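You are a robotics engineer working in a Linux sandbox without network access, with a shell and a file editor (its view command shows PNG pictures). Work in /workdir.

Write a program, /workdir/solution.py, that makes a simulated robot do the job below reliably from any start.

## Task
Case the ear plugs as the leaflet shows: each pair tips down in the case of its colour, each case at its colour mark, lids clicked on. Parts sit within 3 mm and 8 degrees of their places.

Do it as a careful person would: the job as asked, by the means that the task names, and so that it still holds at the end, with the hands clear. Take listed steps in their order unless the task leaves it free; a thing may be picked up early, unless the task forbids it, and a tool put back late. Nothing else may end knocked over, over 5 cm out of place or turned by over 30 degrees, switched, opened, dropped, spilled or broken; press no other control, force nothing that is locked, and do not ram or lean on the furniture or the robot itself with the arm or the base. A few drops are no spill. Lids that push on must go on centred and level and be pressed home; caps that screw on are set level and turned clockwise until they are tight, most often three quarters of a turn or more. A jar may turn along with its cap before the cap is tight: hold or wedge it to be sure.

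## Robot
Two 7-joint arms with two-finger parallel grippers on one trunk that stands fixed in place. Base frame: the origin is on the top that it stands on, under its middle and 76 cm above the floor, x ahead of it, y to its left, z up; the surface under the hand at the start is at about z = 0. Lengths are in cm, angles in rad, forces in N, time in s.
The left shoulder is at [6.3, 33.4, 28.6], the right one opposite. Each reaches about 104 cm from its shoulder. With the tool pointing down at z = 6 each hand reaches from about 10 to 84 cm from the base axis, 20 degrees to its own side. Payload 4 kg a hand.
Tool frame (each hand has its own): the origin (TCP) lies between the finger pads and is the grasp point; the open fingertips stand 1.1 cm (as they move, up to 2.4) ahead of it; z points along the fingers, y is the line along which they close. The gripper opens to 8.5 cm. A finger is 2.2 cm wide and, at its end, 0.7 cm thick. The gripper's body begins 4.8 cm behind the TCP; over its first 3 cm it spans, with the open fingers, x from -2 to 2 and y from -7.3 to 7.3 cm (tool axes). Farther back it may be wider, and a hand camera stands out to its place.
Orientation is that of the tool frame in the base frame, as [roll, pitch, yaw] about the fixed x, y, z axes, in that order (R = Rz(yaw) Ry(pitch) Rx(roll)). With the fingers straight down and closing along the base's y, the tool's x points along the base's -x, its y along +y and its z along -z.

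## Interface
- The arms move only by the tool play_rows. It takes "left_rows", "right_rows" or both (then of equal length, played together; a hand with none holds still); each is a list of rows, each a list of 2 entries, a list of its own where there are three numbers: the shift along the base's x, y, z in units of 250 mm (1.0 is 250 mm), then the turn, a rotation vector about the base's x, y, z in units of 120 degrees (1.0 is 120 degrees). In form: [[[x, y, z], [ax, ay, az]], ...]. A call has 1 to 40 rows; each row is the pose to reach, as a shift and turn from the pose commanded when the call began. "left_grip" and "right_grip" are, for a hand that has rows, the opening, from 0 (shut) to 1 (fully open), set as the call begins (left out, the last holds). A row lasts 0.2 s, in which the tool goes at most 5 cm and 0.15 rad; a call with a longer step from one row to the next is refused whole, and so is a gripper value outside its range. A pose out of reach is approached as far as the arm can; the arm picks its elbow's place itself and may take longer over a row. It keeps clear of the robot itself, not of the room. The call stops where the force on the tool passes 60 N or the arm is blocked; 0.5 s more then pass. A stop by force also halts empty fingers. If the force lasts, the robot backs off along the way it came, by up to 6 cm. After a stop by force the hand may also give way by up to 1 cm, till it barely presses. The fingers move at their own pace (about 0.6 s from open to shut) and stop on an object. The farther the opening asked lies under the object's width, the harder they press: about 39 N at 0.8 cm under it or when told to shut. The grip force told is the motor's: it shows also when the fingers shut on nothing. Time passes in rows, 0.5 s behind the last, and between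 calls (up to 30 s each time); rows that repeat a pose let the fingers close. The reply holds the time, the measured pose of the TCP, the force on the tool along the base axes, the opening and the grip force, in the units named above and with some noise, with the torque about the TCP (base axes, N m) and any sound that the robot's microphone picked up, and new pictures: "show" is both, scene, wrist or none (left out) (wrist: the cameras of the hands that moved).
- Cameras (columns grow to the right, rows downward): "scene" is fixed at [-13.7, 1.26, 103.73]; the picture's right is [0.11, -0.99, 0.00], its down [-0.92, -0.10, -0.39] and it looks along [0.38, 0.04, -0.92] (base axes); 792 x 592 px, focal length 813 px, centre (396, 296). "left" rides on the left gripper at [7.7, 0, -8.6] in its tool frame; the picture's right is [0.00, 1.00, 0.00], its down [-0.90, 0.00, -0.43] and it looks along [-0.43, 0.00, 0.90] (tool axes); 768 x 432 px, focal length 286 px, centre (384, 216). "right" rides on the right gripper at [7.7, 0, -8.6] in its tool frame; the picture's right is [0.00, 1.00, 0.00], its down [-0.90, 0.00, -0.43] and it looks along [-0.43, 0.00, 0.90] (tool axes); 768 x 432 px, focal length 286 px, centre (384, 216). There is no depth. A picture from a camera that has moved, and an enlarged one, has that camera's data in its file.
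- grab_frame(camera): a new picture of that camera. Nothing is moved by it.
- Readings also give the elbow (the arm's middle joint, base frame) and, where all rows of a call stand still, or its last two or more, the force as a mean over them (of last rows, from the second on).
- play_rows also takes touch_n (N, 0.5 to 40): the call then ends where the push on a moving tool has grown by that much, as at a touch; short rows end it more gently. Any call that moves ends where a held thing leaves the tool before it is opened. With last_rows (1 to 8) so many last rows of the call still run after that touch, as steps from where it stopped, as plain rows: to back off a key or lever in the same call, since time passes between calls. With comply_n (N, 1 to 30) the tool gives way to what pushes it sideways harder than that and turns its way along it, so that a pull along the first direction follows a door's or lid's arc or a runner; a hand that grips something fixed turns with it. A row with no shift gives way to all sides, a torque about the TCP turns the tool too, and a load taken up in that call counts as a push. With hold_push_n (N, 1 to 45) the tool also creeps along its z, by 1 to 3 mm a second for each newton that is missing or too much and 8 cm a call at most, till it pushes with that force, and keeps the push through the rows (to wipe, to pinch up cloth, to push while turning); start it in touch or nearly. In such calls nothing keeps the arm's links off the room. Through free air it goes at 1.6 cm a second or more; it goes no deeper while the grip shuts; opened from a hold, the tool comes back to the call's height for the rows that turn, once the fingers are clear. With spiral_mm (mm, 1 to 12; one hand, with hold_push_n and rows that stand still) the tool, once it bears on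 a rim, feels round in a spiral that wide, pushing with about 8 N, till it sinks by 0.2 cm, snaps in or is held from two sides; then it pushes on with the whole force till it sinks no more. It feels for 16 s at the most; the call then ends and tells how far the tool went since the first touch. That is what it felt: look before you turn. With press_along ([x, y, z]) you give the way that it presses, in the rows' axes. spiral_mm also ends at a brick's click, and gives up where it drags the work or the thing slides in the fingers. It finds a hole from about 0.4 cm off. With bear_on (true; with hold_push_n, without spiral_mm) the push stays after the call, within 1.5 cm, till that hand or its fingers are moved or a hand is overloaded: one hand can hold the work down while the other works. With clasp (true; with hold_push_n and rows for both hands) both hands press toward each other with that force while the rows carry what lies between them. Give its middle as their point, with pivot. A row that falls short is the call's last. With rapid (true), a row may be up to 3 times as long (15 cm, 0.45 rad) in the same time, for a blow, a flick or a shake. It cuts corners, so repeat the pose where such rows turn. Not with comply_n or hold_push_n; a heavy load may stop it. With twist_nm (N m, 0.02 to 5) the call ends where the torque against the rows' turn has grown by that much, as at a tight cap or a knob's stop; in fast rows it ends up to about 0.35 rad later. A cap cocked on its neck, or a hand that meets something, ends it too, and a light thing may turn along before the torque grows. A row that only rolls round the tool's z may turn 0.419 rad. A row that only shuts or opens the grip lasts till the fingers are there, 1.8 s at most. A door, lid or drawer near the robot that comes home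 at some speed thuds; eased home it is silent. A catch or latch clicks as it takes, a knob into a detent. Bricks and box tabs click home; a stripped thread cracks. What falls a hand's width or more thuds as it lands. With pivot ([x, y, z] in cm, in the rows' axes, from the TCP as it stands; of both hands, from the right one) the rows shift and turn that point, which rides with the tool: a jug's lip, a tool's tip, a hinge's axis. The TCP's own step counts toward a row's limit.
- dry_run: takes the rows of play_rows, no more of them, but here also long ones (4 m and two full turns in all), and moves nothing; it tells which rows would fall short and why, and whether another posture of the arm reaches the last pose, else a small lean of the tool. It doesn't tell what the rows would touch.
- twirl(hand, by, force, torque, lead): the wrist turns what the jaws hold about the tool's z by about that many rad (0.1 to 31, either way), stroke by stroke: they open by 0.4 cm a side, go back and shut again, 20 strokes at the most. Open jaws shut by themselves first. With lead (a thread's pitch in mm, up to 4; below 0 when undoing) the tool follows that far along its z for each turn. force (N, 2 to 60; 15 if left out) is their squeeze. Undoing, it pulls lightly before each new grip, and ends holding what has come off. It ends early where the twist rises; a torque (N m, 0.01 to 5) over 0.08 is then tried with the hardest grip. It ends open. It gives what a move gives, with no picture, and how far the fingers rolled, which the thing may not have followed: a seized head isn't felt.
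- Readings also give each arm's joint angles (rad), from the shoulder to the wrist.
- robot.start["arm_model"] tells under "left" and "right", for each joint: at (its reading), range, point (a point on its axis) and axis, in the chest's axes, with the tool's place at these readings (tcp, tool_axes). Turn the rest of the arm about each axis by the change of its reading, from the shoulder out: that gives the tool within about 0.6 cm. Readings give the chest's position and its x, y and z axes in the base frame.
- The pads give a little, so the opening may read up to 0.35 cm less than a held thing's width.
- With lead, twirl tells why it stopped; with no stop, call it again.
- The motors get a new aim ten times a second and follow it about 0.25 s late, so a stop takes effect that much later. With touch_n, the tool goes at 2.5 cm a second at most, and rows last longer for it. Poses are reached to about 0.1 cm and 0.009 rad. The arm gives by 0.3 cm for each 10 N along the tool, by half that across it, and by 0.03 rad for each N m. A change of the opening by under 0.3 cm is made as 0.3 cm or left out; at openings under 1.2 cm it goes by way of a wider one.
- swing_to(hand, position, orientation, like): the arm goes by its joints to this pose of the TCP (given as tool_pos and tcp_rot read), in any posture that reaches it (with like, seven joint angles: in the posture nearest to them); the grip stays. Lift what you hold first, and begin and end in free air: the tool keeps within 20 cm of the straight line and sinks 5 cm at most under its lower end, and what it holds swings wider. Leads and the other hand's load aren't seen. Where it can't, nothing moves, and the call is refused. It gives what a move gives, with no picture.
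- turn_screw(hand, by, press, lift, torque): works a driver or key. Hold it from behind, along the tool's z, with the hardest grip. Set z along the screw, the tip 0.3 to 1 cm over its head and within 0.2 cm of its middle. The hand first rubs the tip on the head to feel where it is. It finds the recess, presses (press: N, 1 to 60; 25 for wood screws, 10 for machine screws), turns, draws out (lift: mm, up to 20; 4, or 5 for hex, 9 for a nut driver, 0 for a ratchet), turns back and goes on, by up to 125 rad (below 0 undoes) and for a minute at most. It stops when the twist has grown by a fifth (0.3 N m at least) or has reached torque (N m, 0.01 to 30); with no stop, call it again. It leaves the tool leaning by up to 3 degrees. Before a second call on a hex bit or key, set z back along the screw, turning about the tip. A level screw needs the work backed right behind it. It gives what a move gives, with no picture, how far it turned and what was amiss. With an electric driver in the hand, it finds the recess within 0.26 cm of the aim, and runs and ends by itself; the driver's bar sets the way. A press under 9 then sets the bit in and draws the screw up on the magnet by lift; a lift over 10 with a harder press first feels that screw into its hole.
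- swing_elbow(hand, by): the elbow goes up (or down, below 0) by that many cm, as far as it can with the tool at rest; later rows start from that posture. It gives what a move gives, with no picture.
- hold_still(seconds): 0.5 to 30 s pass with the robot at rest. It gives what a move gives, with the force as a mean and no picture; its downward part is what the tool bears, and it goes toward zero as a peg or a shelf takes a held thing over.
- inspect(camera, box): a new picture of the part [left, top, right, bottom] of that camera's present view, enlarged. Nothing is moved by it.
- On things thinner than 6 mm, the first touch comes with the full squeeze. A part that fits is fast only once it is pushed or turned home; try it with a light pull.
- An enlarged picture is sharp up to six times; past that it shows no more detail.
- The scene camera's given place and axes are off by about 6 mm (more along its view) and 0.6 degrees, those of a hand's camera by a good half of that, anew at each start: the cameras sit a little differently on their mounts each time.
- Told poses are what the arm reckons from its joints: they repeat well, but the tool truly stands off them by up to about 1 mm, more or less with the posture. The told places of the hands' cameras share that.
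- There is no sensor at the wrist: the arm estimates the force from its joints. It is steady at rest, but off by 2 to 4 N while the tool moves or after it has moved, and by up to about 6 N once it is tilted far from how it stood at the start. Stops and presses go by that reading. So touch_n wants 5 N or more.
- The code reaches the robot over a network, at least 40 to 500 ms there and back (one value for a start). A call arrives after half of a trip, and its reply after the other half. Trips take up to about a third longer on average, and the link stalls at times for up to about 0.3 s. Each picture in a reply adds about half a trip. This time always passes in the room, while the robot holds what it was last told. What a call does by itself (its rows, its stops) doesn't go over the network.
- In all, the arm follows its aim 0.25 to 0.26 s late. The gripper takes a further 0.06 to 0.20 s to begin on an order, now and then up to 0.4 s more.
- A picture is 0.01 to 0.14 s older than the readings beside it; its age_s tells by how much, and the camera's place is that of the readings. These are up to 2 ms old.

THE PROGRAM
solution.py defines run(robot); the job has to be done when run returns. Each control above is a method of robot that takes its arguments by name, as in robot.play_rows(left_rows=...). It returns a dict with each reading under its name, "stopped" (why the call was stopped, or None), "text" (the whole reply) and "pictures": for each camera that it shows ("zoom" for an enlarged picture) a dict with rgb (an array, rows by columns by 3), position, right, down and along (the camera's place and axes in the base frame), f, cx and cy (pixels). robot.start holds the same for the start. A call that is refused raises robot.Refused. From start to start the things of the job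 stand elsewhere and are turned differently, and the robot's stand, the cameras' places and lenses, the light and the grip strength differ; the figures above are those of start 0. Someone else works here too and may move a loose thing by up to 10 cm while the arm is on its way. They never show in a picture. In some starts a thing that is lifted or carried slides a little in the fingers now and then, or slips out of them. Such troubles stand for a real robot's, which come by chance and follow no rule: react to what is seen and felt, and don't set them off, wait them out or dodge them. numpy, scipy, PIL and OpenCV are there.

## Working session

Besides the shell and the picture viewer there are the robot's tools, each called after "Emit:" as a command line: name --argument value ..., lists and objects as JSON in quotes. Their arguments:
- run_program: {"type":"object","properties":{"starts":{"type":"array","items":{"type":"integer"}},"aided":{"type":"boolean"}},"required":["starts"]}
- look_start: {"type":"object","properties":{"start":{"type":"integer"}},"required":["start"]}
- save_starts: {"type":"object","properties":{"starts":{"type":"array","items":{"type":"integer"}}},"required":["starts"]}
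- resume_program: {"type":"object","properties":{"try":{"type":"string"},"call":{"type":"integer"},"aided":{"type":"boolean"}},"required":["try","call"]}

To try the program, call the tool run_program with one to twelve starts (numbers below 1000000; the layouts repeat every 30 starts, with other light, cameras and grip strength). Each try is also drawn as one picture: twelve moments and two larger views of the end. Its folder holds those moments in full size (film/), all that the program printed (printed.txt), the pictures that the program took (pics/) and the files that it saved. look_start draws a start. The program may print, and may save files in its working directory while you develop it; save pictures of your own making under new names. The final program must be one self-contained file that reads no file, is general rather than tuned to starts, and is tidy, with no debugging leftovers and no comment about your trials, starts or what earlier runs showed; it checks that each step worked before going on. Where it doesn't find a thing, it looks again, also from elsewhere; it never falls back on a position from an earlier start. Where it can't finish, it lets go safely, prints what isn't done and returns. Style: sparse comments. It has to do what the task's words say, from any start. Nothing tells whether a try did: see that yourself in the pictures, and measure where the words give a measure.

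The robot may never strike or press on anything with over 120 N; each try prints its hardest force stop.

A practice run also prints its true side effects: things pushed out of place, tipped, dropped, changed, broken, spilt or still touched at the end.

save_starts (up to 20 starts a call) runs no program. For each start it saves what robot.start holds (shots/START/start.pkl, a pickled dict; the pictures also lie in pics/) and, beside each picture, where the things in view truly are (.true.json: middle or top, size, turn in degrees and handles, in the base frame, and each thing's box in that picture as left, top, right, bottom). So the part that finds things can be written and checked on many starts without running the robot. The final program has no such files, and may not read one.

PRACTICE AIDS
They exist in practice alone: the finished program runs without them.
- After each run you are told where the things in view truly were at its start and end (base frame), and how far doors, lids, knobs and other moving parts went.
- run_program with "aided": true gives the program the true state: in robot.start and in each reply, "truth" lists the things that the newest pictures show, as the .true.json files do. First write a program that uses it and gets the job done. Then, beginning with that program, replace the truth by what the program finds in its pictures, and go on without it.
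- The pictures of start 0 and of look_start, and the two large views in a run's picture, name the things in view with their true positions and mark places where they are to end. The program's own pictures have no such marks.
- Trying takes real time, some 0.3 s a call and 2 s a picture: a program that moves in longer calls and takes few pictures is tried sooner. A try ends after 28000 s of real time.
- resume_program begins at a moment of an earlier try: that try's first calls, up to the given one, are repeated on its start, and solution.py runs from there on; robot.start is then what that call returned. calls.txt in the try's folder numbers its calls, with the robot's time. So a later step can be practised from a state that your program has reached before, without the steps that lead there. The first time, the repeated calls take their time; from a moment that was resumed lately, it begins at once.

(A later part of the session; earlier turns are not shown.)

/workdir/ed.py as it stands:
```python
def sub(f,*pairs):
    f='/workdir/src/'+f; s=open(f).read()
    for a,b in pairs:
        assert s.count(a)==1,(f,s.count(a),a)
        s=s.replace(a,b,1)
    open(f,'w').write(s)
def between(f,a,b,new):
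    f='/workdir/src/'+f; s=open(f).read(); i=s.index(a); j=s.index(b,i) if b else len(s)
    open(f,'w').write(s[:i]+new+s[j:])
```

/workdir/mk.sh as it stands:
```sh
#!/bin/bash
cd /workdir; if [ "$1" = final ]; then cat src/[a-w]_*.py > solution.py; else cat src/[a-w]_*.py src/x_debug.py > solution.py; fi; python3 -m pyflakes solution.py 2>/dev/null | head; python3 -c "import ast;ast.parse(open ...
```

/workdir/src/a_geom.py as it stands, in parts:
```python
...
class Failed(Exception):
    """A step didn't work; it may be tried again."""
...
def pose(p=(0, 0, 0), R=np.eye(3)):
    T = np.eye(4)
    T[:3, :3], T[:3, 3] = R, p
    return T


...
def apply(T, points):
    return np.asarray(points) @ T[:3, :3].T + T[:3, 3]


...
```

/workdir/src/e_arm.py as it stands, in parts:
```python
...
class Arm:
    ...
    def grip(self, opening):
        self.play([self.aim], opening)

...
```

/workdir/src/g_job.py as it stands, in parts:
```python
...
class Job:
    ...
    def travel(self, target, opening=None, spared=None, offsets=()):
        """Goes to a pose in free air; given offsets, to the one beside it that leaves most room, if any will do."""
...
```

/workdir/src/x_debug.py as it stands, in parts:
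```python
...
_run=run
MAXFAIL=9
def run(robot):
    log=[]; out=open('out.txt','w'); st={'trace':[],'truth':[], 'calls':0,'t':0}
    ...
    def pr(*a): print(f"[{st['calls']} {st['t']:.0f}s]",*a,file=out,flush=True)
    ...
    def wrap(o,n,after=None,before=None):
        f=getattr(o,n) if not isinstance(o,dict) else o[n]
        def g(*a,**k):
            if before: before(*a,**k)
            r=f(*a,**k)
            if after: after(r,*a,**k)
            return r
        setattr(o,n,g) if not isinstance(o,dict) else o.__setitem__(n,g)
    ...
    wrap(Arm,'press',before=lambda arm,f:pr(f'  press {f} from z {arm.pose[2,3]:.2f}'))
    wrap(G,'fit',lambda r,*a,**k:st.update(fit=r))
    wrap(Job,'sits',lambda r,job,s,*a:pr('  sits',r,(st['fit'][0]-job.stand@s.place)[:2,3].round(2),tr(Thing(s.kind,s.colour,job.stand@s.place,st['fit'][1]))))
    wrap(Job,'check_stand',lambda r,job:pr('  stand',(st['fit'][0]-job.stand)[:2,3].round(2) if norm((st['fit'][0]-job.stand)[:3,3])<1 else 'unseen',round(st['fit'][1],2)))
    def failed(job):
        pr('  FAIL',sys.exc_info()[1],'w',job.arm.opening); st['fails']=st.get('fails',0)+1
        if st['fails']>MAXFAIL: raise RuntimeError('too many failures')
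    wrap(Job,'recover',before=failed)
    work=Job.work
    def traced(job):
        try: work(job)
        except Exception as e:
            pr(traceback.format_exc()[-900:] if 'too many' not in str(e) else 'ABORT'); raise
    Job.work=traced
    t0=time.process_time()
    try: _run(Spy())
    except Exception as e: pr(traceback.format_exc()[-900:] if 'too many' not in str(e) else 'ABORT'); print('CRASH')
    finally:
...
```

Emit:
run_program --starts '[16,22,24,25,26,29]' --aided true

```text
start 16: the program ran to its end; ended at 585 s after 546 calls; force stops 0; side effects: none; picture: runs/030_start16/film.png
truly, at the start (base frame, cm): sample case middle [21.4, 37.3, 2.1], turned 52.0 degrees; sample ear plug middle [23.9, -25.3, 2.4], turned -36.0 degrees; sample ear plug middle [33.6, -11.0, 2.4], turned 101.0 degrees; sample case middle [34.7, 24.5, 2.1], turned -98.0 degrees; sample ear plug middle [20.0, -10.3, 1.5], turned -51.0 degrees; sample ear plug middle [36.2, -28.8, 2.4], turned -104.0 degrees; sample case middle [35.0, 36.9, 2.1], turned 10.0 degrees; sample ear plug middle [30.1, -31.0, 1.5], turned 45.0 degrees; sample ear plug middle [32.7, -18.2, 2.6], turned -90.0 degrees; sample case middle [21.7, 25.6, 2.1], turned -169.0 degrees; sample ear plug middle [21.4, -18.2, 2.4], turned 179.0 degrees; sample ear plug middle [36.4, -20.4, 2.4], turned 118.0 degrees; sample case lid middle [40.9, 20.1, 2.1], turned 79.0 degrees; sample case lid middle [39.2, 14.0, 2.1], turned -179.0 degrees; sample case lid middle [40.0, -2.0, 2.1], turned -170.0 degrees; sample case lid middle [40.3, -8.2, 2.1], turned -92.0 degrees
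truly, at the end (base frame, cm): sample case middle [30.5, 14.3, 3.5], turned 90.0 degrees; sample ear plug middle [30.5, 13.2, 4.4], turned 53.0 degrees; sample ear plug middle [30.4, 15.5, 4.4], turned 105.0 degrees; sample case middle [30.5, 8.1, 3.5], turned -90.0 degrees; sample ear plug middle [30.5, 9.3, 4.4], turned -52.0 degrees; sample ear plug middle [30.5, 7.0, 4.4], turned -167.0 degrees; sample case middle [30.5, 1.9, 3.5], turned 90.0 degrees; sample ear plug middle [30.5, 3.0, 4.4], turned 44.0 degrees; sample ear plug middle [30.5, 0.7, 4.4], turned -101.0 degrees; sample case middle [30.5, -4.3, 3.5], turned -90.0 degrees; sample ear plug middle [30.5, -5.5, 4.4], turned 171.0 degrees; sample ear plug middle [30.5, -3.1, 4.4], turned 108.0 degrees; sample case lid middle [30.5, 14.3, 5.3], turned 90.0 degrees; sample case lid middle [30.5, 8.1, 5.3], turned -90.0 degrees; sample case lid middle [30.5, -4.3, 5.3], turned -90.0 degrees; sample case lid middle [30.5, 1.9, 5.3], turned -90.0 degrees
All done.

start 22: the program ran to its end; ended at 796 s after 581 calls; force stops 0; side effects: none; picture: runs/030_start22/film.png
truly, at the start (base frame, cm): sample case middle [26.3, 28.5, 2.1], turned -84.0 degrees; sample ear plug middle [22.3, -26.9, 2.4], turned -139.0 degrees; sample ear plug middle [38.5, -18.8, 2.4], turned -44.0 degrees; sample case middle [34.7, 19.5, 2.1], turned -98.0 degrees; sample ear plug middle [23.5, -17.0, 2.4], turned -63.0 degrees; sample ear plug middle [34.7, -35.6, 1.5], turned -65.0 degrees; sample case middle [32.6, 29.1, 2.1], turned 21.0 degrees; sample ear plug middle [30.8, -29.7, 2.4], turned -78.0 degrees; sample ear plug middle [36.9, -22.8, 2.4], turned 8.0 degrees; sample case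 middle [21.1, 23.7, 2.1], turned 88.0 degrees; sample ear plug middle [21.9, -24.0, 2.4], turned 6.0 degrees; sample ear plug middle [38.7, -26.2, 2.4], turned -24.0 degrees; sample case lid middle [40.3, 13.2, 2.1], turned -86.0 degrees; sample case lid middle [40.3, 4.4, 2.1], turned -96.0 degrees; sample case lid middle [41.1, -5.6, 2.1], turned -64.0 degrees; sample case lid middle [43.5, -13.6, 2.1], turned 90.0 degrees
truly, at the end (base frame, cm): sample case middle [30.5, 9.3, 3.5], turned -90.0 degrees; sample ear plug middle [30.5, 8.2, 4.4], turned -139.0 degrees; sample ear plug middle [30.5, 10.5, 4.4], turned -46.0 degrees; sample case middle [30.5, 3.1, 3.5], turned -90.0 degrees; sample ear plug middle [30.5, 4.2, 4.4], turned 25.0 degrees; sample ear plug middle [30.5, 1.9, 4.4], turned -83.0 degrees; sample case middle [30.5, -3.1, 3.5], turned 90.0 degrees; sample ear plug middle [30.5, -4.2, 4.4], turned -76.0 degrees; sample ear plug middle [30.5, -2.0, 4.4], turned 12.0 degrees; sample case middle [30.6, -9.4, 3.5], turned 90.0 degrees; sample ear plug middle [30.6, -10.5, 4.4], turned 5.0 degrees; sample ear plug middle [30.6, -8.2, 4.4], turned -20.0 degrees; sample case lid middle [30.6, -9.4, 5.4], turned -90.0 degrees; sample case lid middle [30.5, 3.1, 5.3], turned -90.0 degrees; sample case lid middle [30.5, -3.1, 5.3], turned -90.0 degrees; sample case lid middle [30.5, 9.3, 5.3], turned 90.0 degrees
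teal case: the teal case isn't where it was
All done.

start 24: the program ran to its end; ended at 719 s after 543 calls; force stops 0; side effects: none; picture: runs/030_start24/film.png
truly, at the start (base frame, cm): sample case middle [18.1, 22.4, 2.1], turned -69.0 degrees; sample ear plug middle [17.9, -34.6, 2.4], turned 171.0 degrees; sample ear plug middle [33.6, -24.7, 2.4], turned 154.0 degrees; sample case middle [28.2, 12.6, 2.1], turned -111.0 degrees; sample ear plug middle [17.2, -22.0, 2.4], turned -43.0 degrees; sample ear plug middle [24.5, -37.9, 2.4], turned -51.0 degrees; sample case middle [24.9, 23.2, 2.1], turned -62.0 degrees; sample ear plug middle [20.8, -41.1, 1.5], turned 41.0 degrees; sample ear plug middle [27.7, -28.2, 2.6], turned -90.0 degrees; sample case middle [13.9, 10.2, 1.6], turned 94.0 degrees; sample ear plug middle [17.6, -26.9, 2.4], turned 2.0 degrees; sample ear plug middle [33.5, -33.1, 2.4], turned -104.0 degrees; sample case lid middle [35.3, 8.2, 2.1], turned -86.0 degrees; sample case lid middle [36.4, -0.1, 2.1], turned 10.0 degrees; sample case lid middle [35.3, -9.4, 2.1], turned -87.0 degrees; sample case lid middle [39.0, -19.0, 2.1], turned -74.0 degrees
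truly, at the end (base frame, cm): sample case middle [25.5, 4.2, 3.5], turned -90.0 degrees; sample ear plug middle [25.5, 3.1, 4.4], turned 80.0 degrees; sample ear plug middle [25.5, 5.4, 4.4], turned 154.0 degrees; sample case middle [25.5, -1.9, 3.5], turned -90.0 degrees; sample ear plug middle [25.5, -3.0, 4.4], turned -46.0 degrees; sample case middle [25.5, -8.1, 3.5], turned -90.0 degrees; sample ear plug middle [25.5, -7.0, 4.4], turned 44.0 degrees; sample ear plug middle [25.5, -9.2, 4.4], turned -99.0 degrees; sample case middle [25.5, -14.4, 3.5], turned 90.0 degrees; sample ear plug middle [25.6, -15.5, 4.4], turned -84.0 degrees; sample ear plug middle [25.6, -13.2, 4.4], turned -103.0 degrees; sample case lid middle [25.5, -8.1, 5.4], turned -90.0 degrees; sample case lid middle [25.5, -14.4, 5.3], turned 90.0 degrees; sample case lid middle [25.5, 4.2, 5.3], turned -90.0 degrees; sample case lid middle [25.5, -1.9, 5.4], turned -90.0 degrees; camera swivel arm middle [25.6, -63.5, 38.3], turned to -0.0 degrees (shut -90.0, open 90.0)
truly, parts that move: camera swivel arm turns from -90 (shut) to 90 (open) degrees: -0 at the start, -0 to -0 on the way, -0 at the end
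All done.

start 25: the program ran to its end; ended at 692 s after 540 calls; force stops 0; side effects: none; picture: runs/030_start25/film.png
truly, at the start (base frame, cm): sample case middle [17.6, 29.0, 2.1], turned 4.0 degrees; sample ear plug middle [14.1, -33.4, 1.5], turned 86.0 degrees; sample ear plug middle [32.3, -25.9, 2.4], turned -87.0 degrees; sample case middle [28.7, 16.3, 2.1], turned 82.0 degrees; sample ear plug middle [18.1, -24.2, 2.4], turned 37.0 degrees; sample ear plug middle [24.3, -37.9, 2.4], turned 79.0 degrees; sample case middle [29.4, 26.5, 2.1], turned -133.0 degrees; sample ear plug middle [21.8, -41.3, 1.5], turned 149.0 degrees; sample ear plug middle [27.7, -28.2, 2.6], turned -90.0 degrees; sample case middle [17.9, 17.1, 2.1], turned -82.0 degrees; sample ear plug middle [17.8, -28.0, 2.4], turned -102.0 degrees; sample ear plug middle [24.1, -34.6, 2.4], turned 172.0 degrees; sample case lid middle [35.8, 12.7, 2.1], turned -91.0 degrees; sample case lid middle [36.7, 4.8, 2.1], turned 86.0 degrees; sample case lid middle [35.3, -9.4, 2.1], turned -87.0 degrees; sample case lid middle [36.7, -19.1, 2.1], turned 125.0 degrees
truly, at the end (base frame, cm): sample case middle [25.5, 4.3, 3.5], turned 90.0 degrees; sample ear plug middle [25.5, 3.1, 4.4], turned -16.0 degrees; sample ear plug middle [25.5, 5.4, 4.4], turned -83.0 degrees; sample case middle [25.5, -2.0, 3.5], turned 90.0 degrees; sample ear plug middle [25.6, -0.8, 4.4], turned 127.0 degrees; sample ear plug middle [25.5, -3.1, 4.4], turned 80.0 degrees; sample case middle [25.5, -8.2, 3.5], turned -90.0 degrees; sample ear plug middle [25.5, -7.0, 4.4], turned 134.0 degrees; sample ear plug middle [25.5, -9.3, 4.4], turned -103.0 degrees; sample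 case middle [25.5, -14.4, 3.5], turned -90.0 degrees; sample ear plug middle [25.6, -13.2, 4.4], turned 164.0 degrees; sample ear plug middle [25.5, -15.5, 4.4], turned -107.0 degrees; sample case lid middle [25.5, -8.2, 5.3], turned -90.0 degrees; sample case lid middle [25.5, 4.3, 5.3], turned 90.0 degrees; sample case lid middle [25.5, -2.0, 5.3], turned -90.0 degrees; sample case lid middle [25.5, -14.4, 5.4], turned 90.0 degrees
All done.

start 26: the program ran to its end; ended at 933 s after 593 calls; force stops 0; side effects: none; picture: runs/030_start26/film.png
truly, at the start (base frame, cm): sample case middle [27.1, 37.6, 2.1], turned 26.0 degrees; sample ear plug middle [24.3, -25.1, 2.4], turned 139.0 degrees; sample ear plug middle [36.3, -11.6, 2.4], turned 15.0 degrees; sample case middle [33.3, 22.7, 2.1], turned 128.0 degrees; sample ear plug middle [23.9, -11.7, 2.4], turned -100.0 degrees; sample ear plug middle [29.3, -27.6, 2.4], turned -86.0 degrees; sample case middle [34.6, 35.7, 2.1], turned -59.0 degrees; sample ear plug middle [21.3, -28.3, 2.4], turned -97.0 degrees; sample ear plug middle [35.6, -19.6, 2.4], turned 124.0 degrees; sample case middle [19.6, 24.8, 1.9], turned -3.0 degrees; sample ear plug middle [22.5, -19.9, 2.4], turned -19.0 degrees; sample ear plug middle [32.7, -22.4, 2.6], turned -90.0 degrees; sample case lid middle [40.3, 18.2, 2.1], turned -86.0 degrees; sample case lid middle [40.3, 9.4, 2.1], turned -96.0 degrees; sample case lid middle [40.3, 0.6, 2.1], turned -87.0 degrees; sample case lid middle [41.1, -9.1, 2.1], turned -87.0 degrees
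truly, at the end (base frame, cm): sample case middle [30.5, 14.2, 3.5], turned 90.0 degrees; sample ear plug middle [30.5, 13.1, 4.4], turned 138.0 degrees; sample ear plug middle [30.5, 15.4, 4.4], turned 74.0 degrees; sample case middle [30.5, 8.1, 3.5], turned 90.0 degrees; sample ear plug middle [30.5, 6.9, 4.4], turned 13.0 degrees; sample ear plug middle [30.5, 9.3, 4.4], turned -5.0 degrees; sample case middle [30.5, 1.9, 3.5], turned -90.0 degrees; sample ear plug middle [30.5, 3.0, 4.4], turned -100.0 degrees; sample ear plug middle [30.5, 0.8, 4.4], turned 42.0 degrees; sample case middle [30.5, -4.4, 3.5], turned -90.0 degrees; sample ear plug middle [30.5, -3.2, 4.4], turned -24.0 degrees; sample ear plug middle [30.5, -5.5, 4.4], turned -102.0 degrees; sample case lid middle [30.5, 14.2, 5.3], turned -90.0 degrees; sample case lid middle [30.5, 8.1, 5.4], turned -90.0 degrees; sample case lid middle [30.5, 1.9, 5.3], turned -90.0 degrees; sample case lid middle [30.5, -4.4, 5.4], turned -90.0 degrees
teal case: the teal case isn't where it was
All done.

start 29: the program ran to its end; ended at 613 s after 557 calls; force stops 0; side effects: none; picture: runs/030_start29/film.png
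truly, at the start (base frame, cm): sample case middle [22.3, 26.6, 2.1], turned -177.0 degrees; sample ear plug middle [30.0, -27.1, 2.4], turned -178.0 degrees; sample ear plug middle [34.9, -16.4, 2.4], turned 95.0 degrees; sample case middle [34.7, 19.5, 2.1], turned -98.0 degrees; sample ear plug middle [26.3, -16.3, 2.4], turned 107.0 degrees; sample ear plug middle [38.3, -32.4, 2.4], turned 60.0 degrees; sample case middle [36.9, 33.0, 2.1], turned -121.0 degrees; sample ear plug middle [24.2, -30.6, 2.4], turned -165.0 degrees; sample ear plug middle [32.7, -23.2, 2.6], turned -90.0 degrees; sample case middle [28.0, 17.5, 2.1], turned 114.0 degrees; sample ear plug middle [19.5, -25.3, 1.5], turned -158.0 degrees; sample ear plug middle [32.7, -27.4, 2.6], turned -90.0 degrees; sample case lid middle [40.3, 13.2, 2.1], turned -86.0 degrees; sample case lid middle [40.3, 4.4, 2.1], turned -96.0 degrees; sample case lid middle [40.3, -4.4, 2.1], turned -87.0 degrees; sample case lid middle [40.3, -13.2, 2.1], turned -92.0 degrees
truly, at the end (base frame, cm): sample case middle [30.5, 9.3, 3.5], turned -90.0 degrees; sample ear plug middle [30.5, 10.4, 4.4], turned 93.0 degrees; sample ear plug middle [30.6, 8.1, 4.4], turned -39.0 degrees; sample case middle [30.5, 3.1, 3.5], turned -90.0 degrees; sample ear plug middle [30.5, 1.9, 4.4], turned 106.0 degrees; sample ear plug middle [30.5, 4.3, 4.4], turned 45.0 degrees; sample case middle [30.5, -3.1, 3.5], turned -90.0 degrees; sample ear plug middle [30.6, -4.2, 4.4], turned -167.0 degrees; sample ear plug middle [30.6, -1.9, 4.4], turned -101.0 degrees; sample case middle [30.6, -9.3, 3.5], turned 90.0 degrees; sample ear plug middle [30.5, -8.2, 4.4], turned -164.0 degrees; sample ear plug middle [30.6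, -10.5, 4.4], turned -106.0 degrees; sample case lid middle [30.5, -3.1, 5.3], turned -90.0 degrees; sample case lid middle [30.5, 9.3, 5.3], turned -90.0 degrees; sample case lid middle [30.5, 3.1, 5.3], turned -90.0 degrees; sample case lid middle [30.6, -9.3, 5.3], turned -90.0 degrees
All done.
```

```bash
cd /workdir && python3 sm.py 030 | cut -c1-170; python3 - <<'EOF'
from ed import *
sub('x_debug.py',("MAXFAIL=9\n","MAXFAIL=22\nFAULTS={'plug':0.5,'case':0.0,'lid':0.0}\n"),
("    work=Job.work\n","""    rng=np.random.default_rng(int(robot.start['pictures']['scene']['rgb'].sum())%100000)
    def fault(job,step,plan):
        if rng.random()<FAULTS[step.kind] and st.setdefault('faults',0)<5:
            st['faults']+=1; arm=job.arm; u=rng.random()
            a,b=arm.aim[:3,3],(plan.goal@plan.grasp.pose)[:3,3]; p=a+(b-a)*rng.random()
            if step.kind=='plug' and u<0.6 and arm.side>0: p=apply(job.board,(rng.uniform(-4.5,-1.5),rng.uniform(-31,-19),0))
            T=pose((p[0],p[1],max(a[2],b[2]+3)),arm.aim[:3,:3])
            try: job.travel(T)
            except Failed: return
            pr('  INJECT at',T[:3,3].round(1)); arm.grip(arm.opening+1); arm.grip(0)
            raise Failed('injected')
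    wrap(Job,'put_in',before=fault)
    work=Job.work
"""))
EOF
./mk.sh
```

```text
## 030_start16 [546 584s] cpu 53
## 030_start22 [581 796s] cpu 58
 70 red case: stand [-0.02 -0.28] 0.82
 85 teal case: seen teal case [34.69 19.41 2.06] tilt 0 sc 0.46 | err [-6.31 -3.59 -0.04] ttilt 0 dyaw -2.2
 85 teal case: FAIL the teal case isn't where it was w 4.69
## 030_start24 [543 719s] cpu 50
## 030_start25 [540 692s] cpu 49
 391 white plug: held white plug [ 17.79 -15.46 8.32] tilt 0 sc 0.44 | err [-0.01 -0.06 0.42] ttilt 0 dyaw 0.0 moved [ 0. -0. 0.11] w 0.53
 496 purple lid: held clear lid [17.77 -8.16 8.57] tilt 0 sc 0.95 | err [-0.03 -0.06 0.07] ttilt 1 dyaw 0.5 moved [ 0.01 0. -0.29] w 3.19
## 030_start26 [593 933s] cpu 56
 85 teal case: seen teal case [33.35 22.77 2.11] tilt 0 sc 0.48 | err [-4.85 -3.43 0.01] ttilt 0 dyaw -1.9
 85 teal case: FAIL the teal case isn't where it was w 4.68
 182 white case: lower short 0.74 off [-0.01 0.07] stand [29.36 5.1 ]
 514 teal lid: home False 0.33 off [ 0.08 -0.07]
## 030_start29 [557 613s] cpu 62
 450 red lid: home False 0.37 off [ 0.07 -0.05]
1600 solution.py
```

Emit:
run_program --starts '[16,3,24,9]' --aided true

```text
start 16: the program ran to its end; ended at 1520 s after 1415 calls; force stops 0; side effects: none; picture: runs/031_start16/film.png
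truly, at the start (base frame, cm): sample case middle [21.4, 37.3, 2.1], turned 52.0 degrees; sample ear plug middle [23.9, -25.3, 2.4], turned -36.0 degrees; sample ear plug middle [33.6, -11.0, 2.4], turned 101.0 degrees; sample case middle [34.7, 24.5, 2.1], turned -98.0 degrees; sample ear plug middle [20.0, -10.3, 1.5], turned -51.0 degrees; sample ear plug middle [36.2, -28.8, 2.4], turned -104.0 degrees; sample case middle [35.0, 36.9, 2.1], turned 10.0 degrees; sample ear plug middle [30.1, -31.0, 1.5], turned 45.0 degrees; sample ear plug middle [32.7, -18.2, 2.6], turned -90.0 degrees; sample case middle [21.7, 25.6, 2.1], turned -169.0 degrees; sample ear plug middle [21.4, -18.2, 2.4], turned 179.0 degrees; sample ear plug middle [36.4, -20.4, 2.4], turned 118.0 degrees; sample case lid middle [40.9, 20.1, 2.1], turned 79.0 degrees; sample case lid middle [39.2, 14.0, 2.1], turned -179.0 degrees; sample case lid middle [40.0, -2.0, 2.1], turned -170.0 degrees; sample case lid middle [40.3, -8.2, 2.1], turned -92.0 degrees
truly, at the end (base frame, cm): sample case middle [30.5, 14.3, 3.5], turned 90.0 degrees; sample ear plug middle [30.5, 15.5, 4.4], turned -55.0 degrees; sample ear plug middle [34.5, -2.7, 2.2], turned 87.0 degrees; sample case middle [30.5, 8.1, 3.5], turned -90.0 degrees; sample ear plug middle [30.5, 7.0, 4.4], turned -38.0 degrees; sample ear plug middle [30.5, 9.3, 4.4], turned -166.0 degrees; sample case middle [30.5, 1.9, 3.5], turned 90.0 degrees; sample ear plug middle [30.5, 3.1, 4.4], turned 35.0 degrees; sample ear plug middle [30.5, 0.8, 4.4], turned -94.0 degrees; sample case middle [30.5, -4.3, 3.5], turned -90.0 degrees; sample ear plug middle [30.5, -5.4, 4.4], turned 166.0 degrees; sample ear plug middle [30.5, -3.1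, 4.4], turned 105.0 degrees; sample case lid middle [30.5, 8.1, 5.3], turned 90.0 degrees; sample case lid middle [30.5, 1.9, 5.3], turned -90.0 degrees; sample case lid middle [30.5, -4.3, 5.3], turned 90.0 degrees; sample case lid middle [25.5, 25.9, 2.1], turned -90.0 degrees
purple case: the purple case isn't where it was
red plug: injected
red plug: injected
red plug: injected
red plug: the red plug can't be got at
red plug: the red plug can't be got at
red plug: the red plug can't be got at
red plug: the red plug can't be got at
red plug: the red plug can't be got at
teal plug: injected
teal plug: injected
red plug: the red plug can't be got at
red plug: the red plug can't be got at
red plug: the red plug can't be got at
red plug: the red plug wasn't caught
red plug: the red plug can't be got at
red plug: the red plug can't be got at
red plug: the red plug can't be got at
white lid: the left arm didn't get there: stopped in row 4 (left hand): the held thing left the tool; the commanded pose is now the measured one
Not done: red plug, red lid

start 3: the program ran to its end; ended at 1144 s after 943 calls; force stops 0; side effects: none; picture: runs/031_start3/film.png
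truly, at the start (base frame, cm): sample case middle [29.3, 23.0, 2.1], turned 116.0 degrees; sample ear plug middle [21.3, -31.5, 2.4], turned -5.0 degrees; sample ear plug middle [32.7, -24.0, 2.6], turned -90.0 degrees; sample case middle [34.7, 14.5, 2.1], turned -98.0 degrees; sample ear plug middle [22.5, -25.3, 2.4], turned 54.0 degrees; sample ear plug middle [37.8, -41.1, 1.5], turned -176.0 degrees; sample case middle [35.1, 23.8, 2.1], turned -94.0 degrees; sample ear plug middle [30.4, -38.4, 2.4], turned 115.0 degrees; sample ear plug middle [32.7, -28.2, 2.6], turned -90.0 degrees; sample case middle [18.9, 13.3, 1.7], turned -103.0 degrees; sample ear plug middle [26.3, -28.2, 2.6], turned -90.0 degrees; sample ear plug middle [36.6, -30.7, 2.4], turned 17.0 degrees; sample case lid middle [41.0, 10.5, 2.1], turned 100.0 degrees; sample case lid middle [41.0, 1.3, 2.1], turned 87.0 degrees; sample case lid middle [40.3, -9.4, 2.1], turned -87.0 degrees; sample case lid middle [43.2, -17.1, 2.1], turned 152.0 degrees
truly, at the end (base frame, cm): sample case middle [30.4, 4.3, 3.5], turned 90.0 degrees; sample ear plug middle [30.5, 5.4, 4.4], turned -5.0 degrees; sample ear plug middle [30.5, 3.1, 4.4], turned -82.0 degrees; sample case middle [30.4, -1.9, 3.5], turned -90.0 degrees; sample ear plug middle [30.5, -3.1, 4.4], turned -140.0 degrees; sample ear plug middle [30.4, -0.7, 4.4], turned 165.0 degrees; sample case middle [30.5, -8.1, 3.5], turned -90.0 degrees; sample ear plug middle [30.5, -6.9, 4.4], turned -159.0 degrees; sample ear plug middle [30.5, -9.2, 4.4], turned -98.0 degrees; sample case middle [30.5, -14.3, 3.5], turned -90.0 degrees; sample ear plug middle [30.5, -15.4, 4.4], turned -82.0 degrees; sample ear plug middle [30.5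, -13.1, 4.4], turned 11.0 degrees; sample case lid middle [30.5, -1.9, 5.4], turned 90.0 degrees; sample case lid middle [30.5, -14.3, 5.3], turned 90.0 degrees; sample case lid middle [30.5, -8.1, 5.4], turned -90.0 degrees; sample case lid middle [30.5, 4.3, 5.4], turned 90.0 degrees
red plug: injected
teal plug: injected
teal plug: injected
teal plug: the teal plug wasn't caught
teal plug: injected
white plug: injected
All done.

start 24: the program ran to its end; ended at 1384 s after 1002 calls; force stops 0; side effects: none; picture: runs/031_start24/film.png
truly, at the start (base frame, cm): sample case middle [18.1, 22.4, 2.1], turned -69.0 degrees; sample ear plug middle [17.9, -34.6, 2.4], turned 171.0 degrees; sample ear plug middle [33.6, -24.7, 2.4], turned 154.0 degrees; sample case middle [28.2, 12.6, 2.1], turned -111.0 degrees; sample ear plug middle [17.2, -22.0, 2.4], turned -43.0 degrees; sample ear plug middle [24.5, -37.9, 2.4], turned -51.0 degrees; sample case middle [24.9, 23.2, 2.1], turned -62.0 degrees; sample ear plug middle [20.8, -41.1, 1.5], turned 41.0 degrees; sample ear plug middle [27.7, -28.2, 2.6], turned -90.0 degrees; sample case middle [13.9, 10.2, 1.6], turned 94.0 degrees; sample ear plug middle [17.6, -26.9, 2.4], turned 2.0 degrees; sample ear plug middle [33.5, -33.1, 2.4], turned -104.0 degrees; sample case lid middle [35.3, 8.2, 2.1], turned -86.0 degrees; sample case lid middle [36.4, -0.1, 2.1], turned 10.0 degrees; sample case lid middle [35.3, -9.4, 2.1], turned -87.0 degrees; sample case lid middle [39.0, -19.0, 2.1], turned -74.0 degrees
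truly, at the end (base frame, cm): sample case middle [25.5, 4.3, 3.5], turned -90.0 degrees; sample ear plug middle [25.5, 3.1, 4.4], turned 180.0 degrees; sample ear plug middle [25.4, 5.5, 4.4], turned 157.0 degrees; sample case middle [25.5, -1.9, 3.5], turned -90.0 degrees; sample ear plug middle [25.5, -3.0, 4.4], turned -12.0 degrees; sample ear plug middle [25.5, -0.8, 4.4], turned 42.0 degrees; sample case middle [25.5, -8.2, 3.5], turned -90.0 degrees; sample ear plug middle [25.6, -7.0, 4.4], turned -163.0 degrees; sample ear plug middle [25.5, -9.3, 4.4], turned -14.0 degrees; sample case middle [25.6, -14.4, 3.5], turned 90.0 degrees; sample ear plug middle [25.6, -15.5, 4.4], turned -84.0 degrees; sample ear plug middle [25.5, -13.2, 4.4], turned -114.0 degrees; sample case lid middle [25.5, -1.9, 5.3], turned -90.0 degrees; sample case lid middle [25.6, -14.4, 5.3], turned 90.0 degrees; sample case lid middle [25.5, -8.2, 5.3], turned -90.0 degrees; sample case lid middle [25.5, 4.3, 5.4], turned -90.0 degrees
white case: the white case isn't where it was
red plug: injected
red plug: the red plug wasn't caught
red plug: injected
red plug: injected
red plug: injected
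red plug: injected
All done.

start 9: the program ran to its end; ended at 1087 s after 952 calls; force stops 0; side effects: none; picture: runs/031_start9/film.png
truly, at the start (base frame, cm): sample case middle [19.3, 25.7, 2.1], turned -81.0 degrees; sample ear plug middle [24.4, -32.4, 2.4], turned -165.0 degrees; sample ear plug middle [29.6, -24.8, 2.4], turned 66.0 degrees; sample case middle [28.2, 12.4, 2.1], turned -76.0 degrees; sample ear plug middle [21.3, -24.0, 2.6], turned -90.0 degrees; sample ear plug middle [30.8, -39.9, 2.4], turned -49.0 degrees; sample case middle [33.8, 29.5, 2.1], turned 71.0 degrees; sample ear plug middle [17.3, -34.3, 2.4], turned -40.0 degrees; sample ear plug middle [27.7, -28.2, 2.6], turned -90.0 degrees; sample case middle [19.1, 14.9, 2.1], turned -147.0 degrees; sample ear plug middle [18.9, -29.5, 2.4], turned -115.0 degrees; sample ear plug middle [30.3, -31.6, 2.4], turned 58.0 degrees; sample case lid middle [35.3, 8.2, 2.1], turned -86.0 degrees; sample case lid middle [35.3, -0.6, 2.1], turned -96.0 degrees; sample case lid middle [35.3, -9.4, 2.1], turned -87.0 degrees; sample case lid middle [37.3, -17.7, 2.1], turned 91.0 degrees
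truly, at the end (base frame, cm): sample case middle [25.5, 4.1, 3.5], turned -90.0 degrees; sample ear plug middle [25.6, 3.0, 4.4], turned -74.0 degrees; sample ear plug middle [25.6, 5.3, 4.4], turned 69.0 degrees; sample case middle [25.6, -2.0, 3.5], turned -90.0 degrees; sample ear plug middle [25.6, -3.2, 4.4], turned -103.0 degrees; sample ear plug middle [25.6, -0.9, 4.4], turned -90.0 degrees; sample case middle [25.6, -8.2, 3.5], turned 90.0 degrees; sample ear plug middle [25.6, -9.4, 4.4], turned -31.0 degrees; sample ear plug middle [25.6, -7.1, 4.4], turned -139.0 degrees; sample case middle [25.5, -14.5, 3.5], turned -90.0 degrees; sample ear plug middle [25.5, -15.7, 4.4], turned -25.0 degrees; sample ear plug middle [25.5, -13.4, 4.4], turned 144.0 degrees; sample case lid middle [25.5, -14.5, 5.3], turned -90.0 degrees; sample case lid middle [25.6, 4.1, 5.4], turned -90.0 degrees; sample case lid middle [25.6, -8.2, 5.3], turned -90.0 degrees; sample case lid middle [25.6, -2.0, 5.3], turned 90.0 degrees
red plug: injected
red plug: injected
teal plug: injected
purple plug: injected
purple plug: injected
purple plug: the purple plug wasn't caught
All done.
```

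```bash
cd /workdir && for s in 3 24 9; do echo "## $s"; grep -E "INJECT|FAIL|ASIDE|seen .* plug .* tilt [1-9]" runs/031_start$s/out.txt | grep -v injected | cut -c1-135; done; echo; grep -E "INJECT|FAIL|ASIDE|seen .*red plug|== .* lid|plan.*" runs/031_start16/out.txt | awk '/INJECT/{f=1} f' | grep -v injected| cut -c1-135 | head -60
```

```text
## 3
[220 251s]   INJECT at [ 26.3 -11.5  10.4]
[313 360s]   INJECT at [ 30.8 -28.8  10.4]
[371 426s]   plan left ASIDE cost 1.0 open 2.7 at [ 29.4 -28.8   1.5] head -181>-180 lean 0>0
[377 437s]   seen teal plug [ 29.38 -28.71   1.5 ] tilt 80 sc 0.82 | err [ 0.08 -0.01 -0.  ] ttilt 79 dyaw 0.0
[427 515s]   seen teal plug [33.74 15.48  1.5 ] tilt 80 sc 0.90 | err [ 0.24 -0.02 -0.  ] ttilt 79 dyaw 0.0
[434 524s]   INJECT at [31.7  9.2 10.3]
[467 550s]   plan right ASIDE cost 3.5 open 2.7 at [33.2  9.4  1.5] head -138>-180 lean 0>0
[473 568s]   seen teal plug [33.25  9.44  1.5 ] tilt 80 sc 0.79 | err [ 0.15 -0.06  0.  ] ttilt 79 dyaw 0.0
[479 577s]   FAIL the teal plug wasn't caught w 2.68
[509 598s]   plan right ASIDE cost 3.1 open 4.4 at [33.3 10.2  1.5] head -90>-90 lean 0>0
[515 614s]   seen teal plug [33.35 10.25  1.5 ] tilt 80 sc 0.82 | err [ 0.15 -0.05 -0.  ] ttilt 79 dyaw 0.0
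[537 641s]   seen teal plug [29.73 15.84  1.5 ] tilt 80 sc 0.91 | err [ 0.23 -0.06 -0.  ] ttilt 79 dyaw 0.0
[544 651s]   INJECT at [31.8 -4.2 10.3]
[607 715s]   seen teal plug [35.95 -4.17  1.5 ] tilt 80 sc 0.79 | err [-0.05 -0.07 -0.  ] ttilt 79 dyaw 0.0
[691 834s]   INJECT at [ 33.  -20.2  10.4]
## 24
[132 169s]   FAIL the white case isn't where it was w 4.67
[274 352s]   INJECT at [ 22.4 -13.   10.4]
[307 381s]   plan left ASIDE cost 4.1 open 4.4 at [ 22.5 -11.5   3.7] head -369>-270 lean 10>10
[313 401s]   seen red plug [ 22.46 -11.44   3.7 ] tilt 80 sc 0.83 | err [ 0.06 -0.04 -0.  ] ttilt 79 dyaw 0.0
[319 411s]   FAIL the red plug wasn't caught w 4.35
[355 449s]   seen red plug [ 22.02 -12.84   3.7 ] tilt 80 sc 0.86 | err [ 0.02 -0.04  0.  ] ttilt 79 dyaw 0.0
[362 459s]   INJECT at [23.  -7.8 10.3]
[392 484s]   plan left ASIDE cost 4.4 open 4.4 at [23.  -8.6  3.7] head -184>-90 lean 10>10
[398 501s]   seen red plug [23.09 -8.55  3.7 ] tilt 80 sc 0.84 | err [ 0.09 -0.05  0.  ] ttilt 79 dyaw 0.0
[447 586s]   seen red plug [28.53 15.5   1.5 ] tilt 80 sc 0.96 | err [ 0.13 -0.1   0.  ] ttilt 79 dyaw 0.0
[454 597s]   INJECT at [26.8  2.5 10.3]
[513 668s]   seen red plug [30.61  2.47  1.5 ] tilt 80 sc 0.83 | err [-0.09 -0.13  0.  ] ttilt 79 dyaw 0.0
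[520 678s]   INJECT at [30.7  2.2 10.3]
[553 716s]   seen red plug [33.3   2.25  1.5 ] tilt 80 sc 0.84 | err [ 0.1  -0.05  0.  ] ttilt 79 dyaw 0.0
[560 726s]   INJECT at [28.3  1.9 10.3]
[612 778s]   plan right ASIDE cost 0.9 open 2.7 at [30.5  2.   1.5] head -177>-180 lean 0>0
[618 793s]   seen red plug [30.52  2.02  1.5 ] tilt 80 sc 0.84 | err [ 0.02 -0.08  0.  ] ttilt 79 dyaw 0.0
[662 848s]   seen red plug [24.58 15.75  1.5 ] tilt 80 sc 0.91 | err [ 0.18 -0.05  0.  ] ttilt 79 dyaw 0.0
## 9
[214 243s]   INJECT at [ 24.6 -25.8  10.4]
[260 295s]   INJECT at [ 23.2 -29.5  10.4]
[318 354s]   plan left ASIDE cost 1.1 open 2.7 at [ 24.6 -29.6   1.5] head -361>-360 lean 0>0
[324 364s]   seen red plug [ 24.58 -29.57   1.5 ] tilt 80 sc 0.82 | err [-0.02 -0.07 -0.  ] ttilt 79 dyaw 0.0
[346 390s]   seen red plug [28.51 15.76  1.5 ] tilt 80 sc 0.90 | err [ 0.01 -0.04  0.  ] ttilt 79 dyaw 0.0
[403 465s]   INJECT at [24.3 -9.4 10.7]
[472 534s]   INJECT at [ 20.6 -23.7  10.4]
[518 578s]   INJECT at [ 27.3 -23.7  10.7]
[570 627s]   plan left ASIDE cost 3.2 open 2.7 at [ 18.  -25.5   1.5] head -390>-270 lean 0>0
[576 641s]   seen purple plug [ 18.04 -25.47   1.5 ] tilt 80 sc 0.87 | err [ 0.04  0.03 -0.  ] ttilt 79 dyaw 0.0
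[582 650s]   FAIL the purple plug wasn't caught w 2.68
[612 673s]   plan left ASIDE cost 2.4 open 2.7 at [ 17.9 -25.6   1.5] head -206>-180 lean 0>0
[618 686s]   seen purple plug [ 17.97 -25.63   1.5 ] tilt 80 sc 0.97 | err [ 0.07 -0.03 -0.  ] ttilt 79 dyaw 0.0
[726 770s]   seen purple plug [28.5  15.58  1.5 ] tilt 80 sc 0.86 | err [-0.1  -0.12 -0.  ] ttilt 79 dyaw 0.0

[255 252s]   INJECT at [32.7 -3.4 10.4]
[288 272s]   plan left direct cost 1.4 open 2.0 at [32.7 -3.8  4.6] head -270>-270 lean 0>0
[294 289s]   seen red plug [32.67 -3.73  4.6 ] tilt 0 sc 0.97 | err [-0.03  0.07 -0.  ] ttilt 0 dyaw 0.0
[301 297s]   INJECT at [32.5 -2.6 10.9]
[334 316s]   plan left direct cost 2.0 open 2.0 at [ 23.9 -25.3   2.4] head -180>-270 lean 0>0
[340 330s]   seen red plug [ 23.94 -25.26   2.4 ] tilt 0 sc 0.98 | err [ 0.04  0.04 -0.  ] ttilt 0 dyaw 0.0
[347 338s]   INJECT at [ 28.4 -18.9  10.4]
[380 360s]   plan left ASIDE cost 0.8 open 2.0 at [ 28.7 -18.9   2.4] head -180>-180 lean 0>0
[386 374s]   seen red plug [ 28.78 -18.85   2.4 ] tilt 0 sc 0.96 | err [ 0.08  0.05 -0.  ] ttilt 0 dyaw 0.0
[402 392s]   plan left direct cost 0.8 open 2.0 at [33.4 25.9  2.4] head -90>-90 lean 0>0
[408 403s]   seen red plug [33.39 25.94  2.45] tilt 0 sc 0.98 | err [-0.11  0.14  0.05] ttilt 0 dyaw 0.0
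[424 420s]   FAIL the red plug can't be got at w 1.48
[455 451s]   plan left ASIDE cost 0.5 open 6.9 at [40.  -2.   2.2] head -260>-270 lean 10>10
[474 481s]   FAIL the red plug can't be got at w 6.4
[498 498s]   FAIL the red plug can't be got at w 8.48
[528 522s]   plan left direct cost 3.3 open 2.0 at [34.3 -2.5  2.5] head -180>-270 lean 18>40
[534 536s]   seen red plug [34.8  -2.51  2.98] tilt 101 sc 0.75 | err [ 0.3  -0.01  0.68] ttilt 148 dyaw 0.0
[534 536s]   replan
[537 536s]   plan left ASIDE cost 2.4 open 2.7 at [34.8 -2.5  3. ] head -362>-270 lean 30>30
[544 552s]   seen red plug [34.48 -2.44  2.46] tilt 139 sc 0.75 | err [-0.02  0.06  0.16] ttilt 148 dyaw 0.0
[544 552s]   replan
[544 552s]   FAIL the red plug can't be got at w 2.68
[574 574s]   plan left direct cost 4.8 open 2.0 at [34.4 -2.6  2.3] head -180>-270 lean 17>50
[580 589s]   seen red plug [34.78 -2.5   2.99] tilt 98 sc 0.70 | err [0.28 0.   0.69] ttilt 148 dyaw 0.0
[580 589s]   replan
[583 589s]   plan left ASIDE cost 2.4 open 2.7 at [34.8 -2.5  3. ] head -362>-270 lean 30>30
[590 605s]   seen red plug [34.46 -2.44  2.48] tilt 140 sc 0.72 | err [-0.04  0.06  0.18] ttilt 148 dyaw 0.0
[590 605s]   replan
[590 605s]   FAIL the red plug can't be got at w 2.72
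[703 727s]   plan left direct cost 4.7 open 2.0 at [34.4 -2.5  2.3] head -180>-270 lean 19>50
[709 742s]   seen red plug [34.84 -2.52  3.03] tilt 100 sc 0.73 | err [ 0.34 -0.02  0.73] ttilt 148 dyaw 0.0
[709 742s]   replan
[712 742s]   plan left ASIDE cost 2.3 open 2.7 at [34.8 -2.5  3. ] head -362>-270 lean 30>30
[719 758s]   seen red plug [34.5  -2.44  2.36] tilt 153 sc 0.75 | err [0.   0.06 0.06] ttilt 148 dyaw 0.0
[719 758s]   replan
[722 758s]   plan left direct cost 0.8 open 2.0 at [ 19.9 -10.3   1.5] head -270>-270 lean 0>0
[735 779s]   INJECT at [ 30.6 -14.9  10.4]
[768 799s]   plan left direct cost 1.1 open 2.0 at [ 36.2 -28.8   2.4] head -210>-270 lean 0>0
[793 837s]   plan left direct cost 2.1 open 2.0 at [ 30.6 -15.    2.4] head -270>-270 lean 0>0
[806 855s]   INJECT at [30.5  0.3 10.7]
[836 873s]   plan left direct cost 1.5 open 2.0 at [30.4  0.8  4.6] head -270>-270 lean 0>0
[861 901s]   plan left direct cost 0.9 open 2.0 at [ 30.1 -31.    1.5] head -270>-270 lean 0>0
[886 928s]   plan left direct cost 1.9 open 2.0 at [ 32.6 -18.2   2.5] head -270>-270 lean 0>0
[911 952s]   plan left direct cost 0.8 open 2.0 at [ 36.3 -20.4   2.4] head -270>-270 lean 0>0
[936 975s]   plan left direct cost 0.9 open 2.0 at [ 21.4 -18.2   2.4] head -270>-270 lean 0>0
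[958 996s]   FAIL the red plug can't be got at w 1.48
[988 1016s]   plan left direct cost 3.2 open 2.0 at [34.3 -2.5  2.6] head -181>-270 lean 19>40
[992 1028s]   seen red plug [34.54 -2.5   3.04] tilt 76 sc 0.81 | err [0.04 0.   0.74] ttilt 148 dyaw 0.0
[994 1030s]   seen red plug [34.76 -2.51  2.99] tilt 97 sc 0.71 | err [ 0.26 -0.01  0.69] ttilt 148 dyaw 0.0
[994 1030s]   replan
[997 1030s]   plan left ASIDE cost 2.4 open 2.7 at [34.8 -2.5  3. ] head -360>-270 lean 30>30
[1004 1046s]   seen red plug [34.49 -2.44  2.35] tilt 155 sc 0.73 | err [-0.01  0.06  0.05] ttilt 148 dyaw 0.0
[1004 1046s]   replan
[1004 1046s]   FAIL the red plug can't be got at w 2.68
[1034 1068s]   plan left direct cost 4.9 open 2.0 at [34.4 -2.6  2.3] head -180>-225 lean 17>50
[1040 1082s]   seen red plug [34.76 -2.5   2.95] tilt 100 sc 0.71 | err [ 0.26 -0.    0.65] ttilt 148 dyaw 0.0
[1040 1082s]   replan
[1043 1082s]   plan left ASIDE cost 2.5 open 2.7 at [34.8 -2.5  3. ] head -362>-270 lean 30>30
[1050 1098s]   seen red plug [34.48 -2.43  2.39] tilt 144 sc 0.72 | err [-0.02  0.07  0.09] ttilt 148 dyaw 0.0
[1050 1098s]   replan
```

```bash
cd /workdir && sed -n '/^\[473 /,/^\[479 /p' runs/031_start3/out.txt | cut -c1-200; sed -n '/^\[313 /,/^\[319 /p' runs/031_start24/out.txt | cut -c1-200;  sed -n '/^\[576 /,/^\[582 /p' runs/031_start9/out.txt | cut -c1-200; grep -E "^ *47[4-9]\b" runs/031_start3/calls.txt | cut -c1-260; grep -E "^ *31[4-9]\b" runs/031_start24/calls.txt | cut -c1-260; cat src/d_find.py | sed -n '/^def tidied/,$p'
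```

```text
[473 568s]   seen teal plug [33.25  9.44  1.5 ] tilt 80 sc 0.79 | err [ 0.15 -0.06  0.  ] ttilt 79 dyaw 0.0
[479 577s]   FAIL the teal plug wasn't caught w 2.68
[313 401s]   seen red plug [ 22.46 -11.44   3.7 ] tilt 80 sc 0.83 | err [ 0.06 -0.04 -0.  ] ttilt 79 dyaw 0.0
[317 407s]     . play_rows [[-0.2, 5.3, 13.1]] ['heard: thud']
[319 411s]   FAIL the red plug wasn't caught w 4.35
[576 641s]   seen purple plug [ 18.04 -25.47   1.5 ] tilt 80 sc 0.87 | err [ 0.04  0.03 -0.  ] ttilt 79 dyaw 0.0
[582 650s]   FAIL the purple plug wasn't caught w 2.68
474 568.2 s dry_run
475 569.3 s play_rows
476 571.8 s play_rows
477 573.1 s play_rows
478 575.2 s play_rows
479 576.7 s play_rows
314 401.9 s dry_run
315 403.1 s play_rows
316 405.8 s play_rows
317 407.1 s play_rows
318 409.5 s play_rows
319 411.1 s play_rows
def tidied(thing):
    """A plug's turn about its own axis can't be seen; it is chosen so that a lying plug's y is level."""
    if thing.kind == "plug":
        axis = thing.pose[:3, 2]
        twist = np.arctan2(axis[1], axis[0]) if thing.tilt > rad(45) else 0
        thing.pose = pose(thing.pose[:3, 3], turn(swing(Z, axis)) @ turn(Z * twist))
    return thing


def settled(thing, views):
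    """Refits a thing as resting in the usual way, and keeps that if it fits about as well."""
    floors = np.array([0, BOARD_TOP, STAND_TOP])
    lying = thing.kind == "plug" and rad(65) < thing.tilt < rad(100)
    if lying:
        rise = min(floors + 0.6 - thing.centre[2], key=abs)
        step = np.r_[0, 0, rise, unit(np.cross(Z, thing.pose[:3, 2])) * (rad(80) - thing.tilt)]
        play = (3, 3, 1e-3, 5e-3, 5e-3, 1)
    elif thing.tilt < rad(12 if thing.kind == "lid" else 7):
        step, play = np.r_[0, 0, 0, swing(thing.pose[:3, 2], Z)], (3, 3, 3, 1e-4, 1e-4, 1)
    else:
        return tidied(thing)
    refit = partial(fit, thing.shape, views=views, colour=thing.colour, reaches=(0.3, 0.15, 0.1, 0.07))
    T, score = refit(nudged(thing.pose, step, thing.centre), play=play)
    if score > thing.score - (0.2 if thing.kind == "lid" else 0.08):
        for depth in [] if lying else floors - T[2, 3]:
            if 0 < depth < 0.35:
                T = refit(shifted(T, Z * depth), play=FLAT)[0]
        thing.pose, thing.score = T, max(score, thing.score)
    return tidied(thing)


def recognise(kind, colour, centre, yaw, views, tumbled=False):
    """The thing that fits the views best near a place."""
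    best = Thing(kind, colour, pose(centre))
    reaches = (0.6, 0.4, 0.25, 0.15, 0.1) if kind == "plug" else (0.9, 0.6, 0.4, 0.25, 0.15, 0.1)
    for start in resting_poses(kind, centre, yaw, tumbled):
        found = Thing(kind, colour, *fit(SHAPES[kind], start, views, colour, reaches))
        if kind != "plug" and found.tilt > rad(45):
            found.score -= 0.2
        if found.score > best.score and norm(found.centre - centre) < 2.2:
            best = found
        if best.score > 0.85:
            break
    return settled(best, views)


def search(kind, colour, count, chart, views, floors, tumbled):
    """Up to count things of one kind and colour, the best first. Floors are pairs of a height and an area."""
    pattern, radius, yaws = (plug_pattern, 1.5, [0]) if kind == "plug" else (box_pattern, 5, rad(np.arange(0, 180, 12)))
    levels = {"case": (1.7,), "plug": (0.6, 1.4, 2.2), "lid": (2.2,)}[kind]
    heights, allowed = zip(*[(floor + z, area) for floor, area in floors for z in levels])
    scans = []
    for z in heights:
        level = hull(chart, views, z, colour)
        level = np.clip(np.minimum(level, 4.2 - level) if kind == "lid" else level, 0, 1)
        scans.append(chart.scan(level, pattern, radius, yaws))
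    scores, turns = np.moveaxis(np.array(scans), 1, 0)
    scores *= allowed & chart.inner(2)
    found = []
    for _ in range(count + 16):
        k, i, j = np.unravel_index(np.argmax(scores), scores.shape)
        if scores[k, i, j] < 0.25 or sum(thing.score > 0.7 for thing in found) >= count:
            break
        centre = np.r_[chart.xy[i, j], heights[k]]
        thing = recognise(kind, colour, centre, turns[k, i, j], [v for v in views if v.shows(centre)], tumbled)
        scores[:, norm(chart.xy - centre[:2]) < 0.65 * radius] = 0
        if thing.score > 0.45 and all(norm(thing.centre - other.centre) > 0.6 * radius for other in found):
            found.append(thing)
            scores[:, chart.covered(thing.boxes, 0.3)] = 0
    return sorted(found, key=lambda thing: -thing.score)[:count]


def measure(thing, views):
    """The thing as close views show it. They tell its height poorly, so one that stood upright keeps it if it can."""
    refit = partial(fit, thing.shape, thing.pose, views, thing.colour, (0.6, 0.4, 0.25, 0.15, 0.1, 0.07))
    best = settled(Thing(thing.kind, thing.colour, *refit()), views)
    if thing.tilt < rad(1):
        level = Thing(thing.kind, thing.colour, *refit(FLAT))
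        best = level if level.score > max(0.75, best.score - 0.08) else best
    if best.score < 0.7:
        other = recognise(thing.kind, thing.colour, thing.centre, heading_of(thing.pose), views, True)
        best = max(best, other, key=lambda found: found.score)
    return best


def measure_held(thing, T, view):
    """The pose of a thing between the fingers, where it may have slid down or turned on the pads."""
    closing = view.tool[:3, 1]
    up = unit(Z - closing * closing[2])
    axes = np.c_[np.cross(closing, up), closing, up]
    centre = apply(T, Z * thing.shape.middle)
    reaches = (0.4, 0.25, 0.15, 0.1, 0.07)
    best, slid = (fit(thing.shape, shifted(T, -up * slide), [view], thing.colour, reaches,
                      (0.003, 0.05, 0.5, 1e-4, 1e-3, 1e-4), axes) for slide in (0, 0.5))
    best = slid if slid[1] > max(0.4, best[1] + 0.05) else best
    if best[1] < 0.7 and thing.kind != "plug":
        for a in (0, 0.25, -0.25, 0.6, -0.6):
            start = nudged(best[0] if a == 0 else T, np.r_[0, 0, 0, closing * a], centre + up * 0.5)
            found = fit(thing.shape, start, [view], thing.colour, (0.6, *reaches), (0.3, 0.05, 0.5, 1e-4, 0.2, 1e-4), axes)
            best = found if found[1] > best[1] + 0.12 else best
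    return best[0]
```

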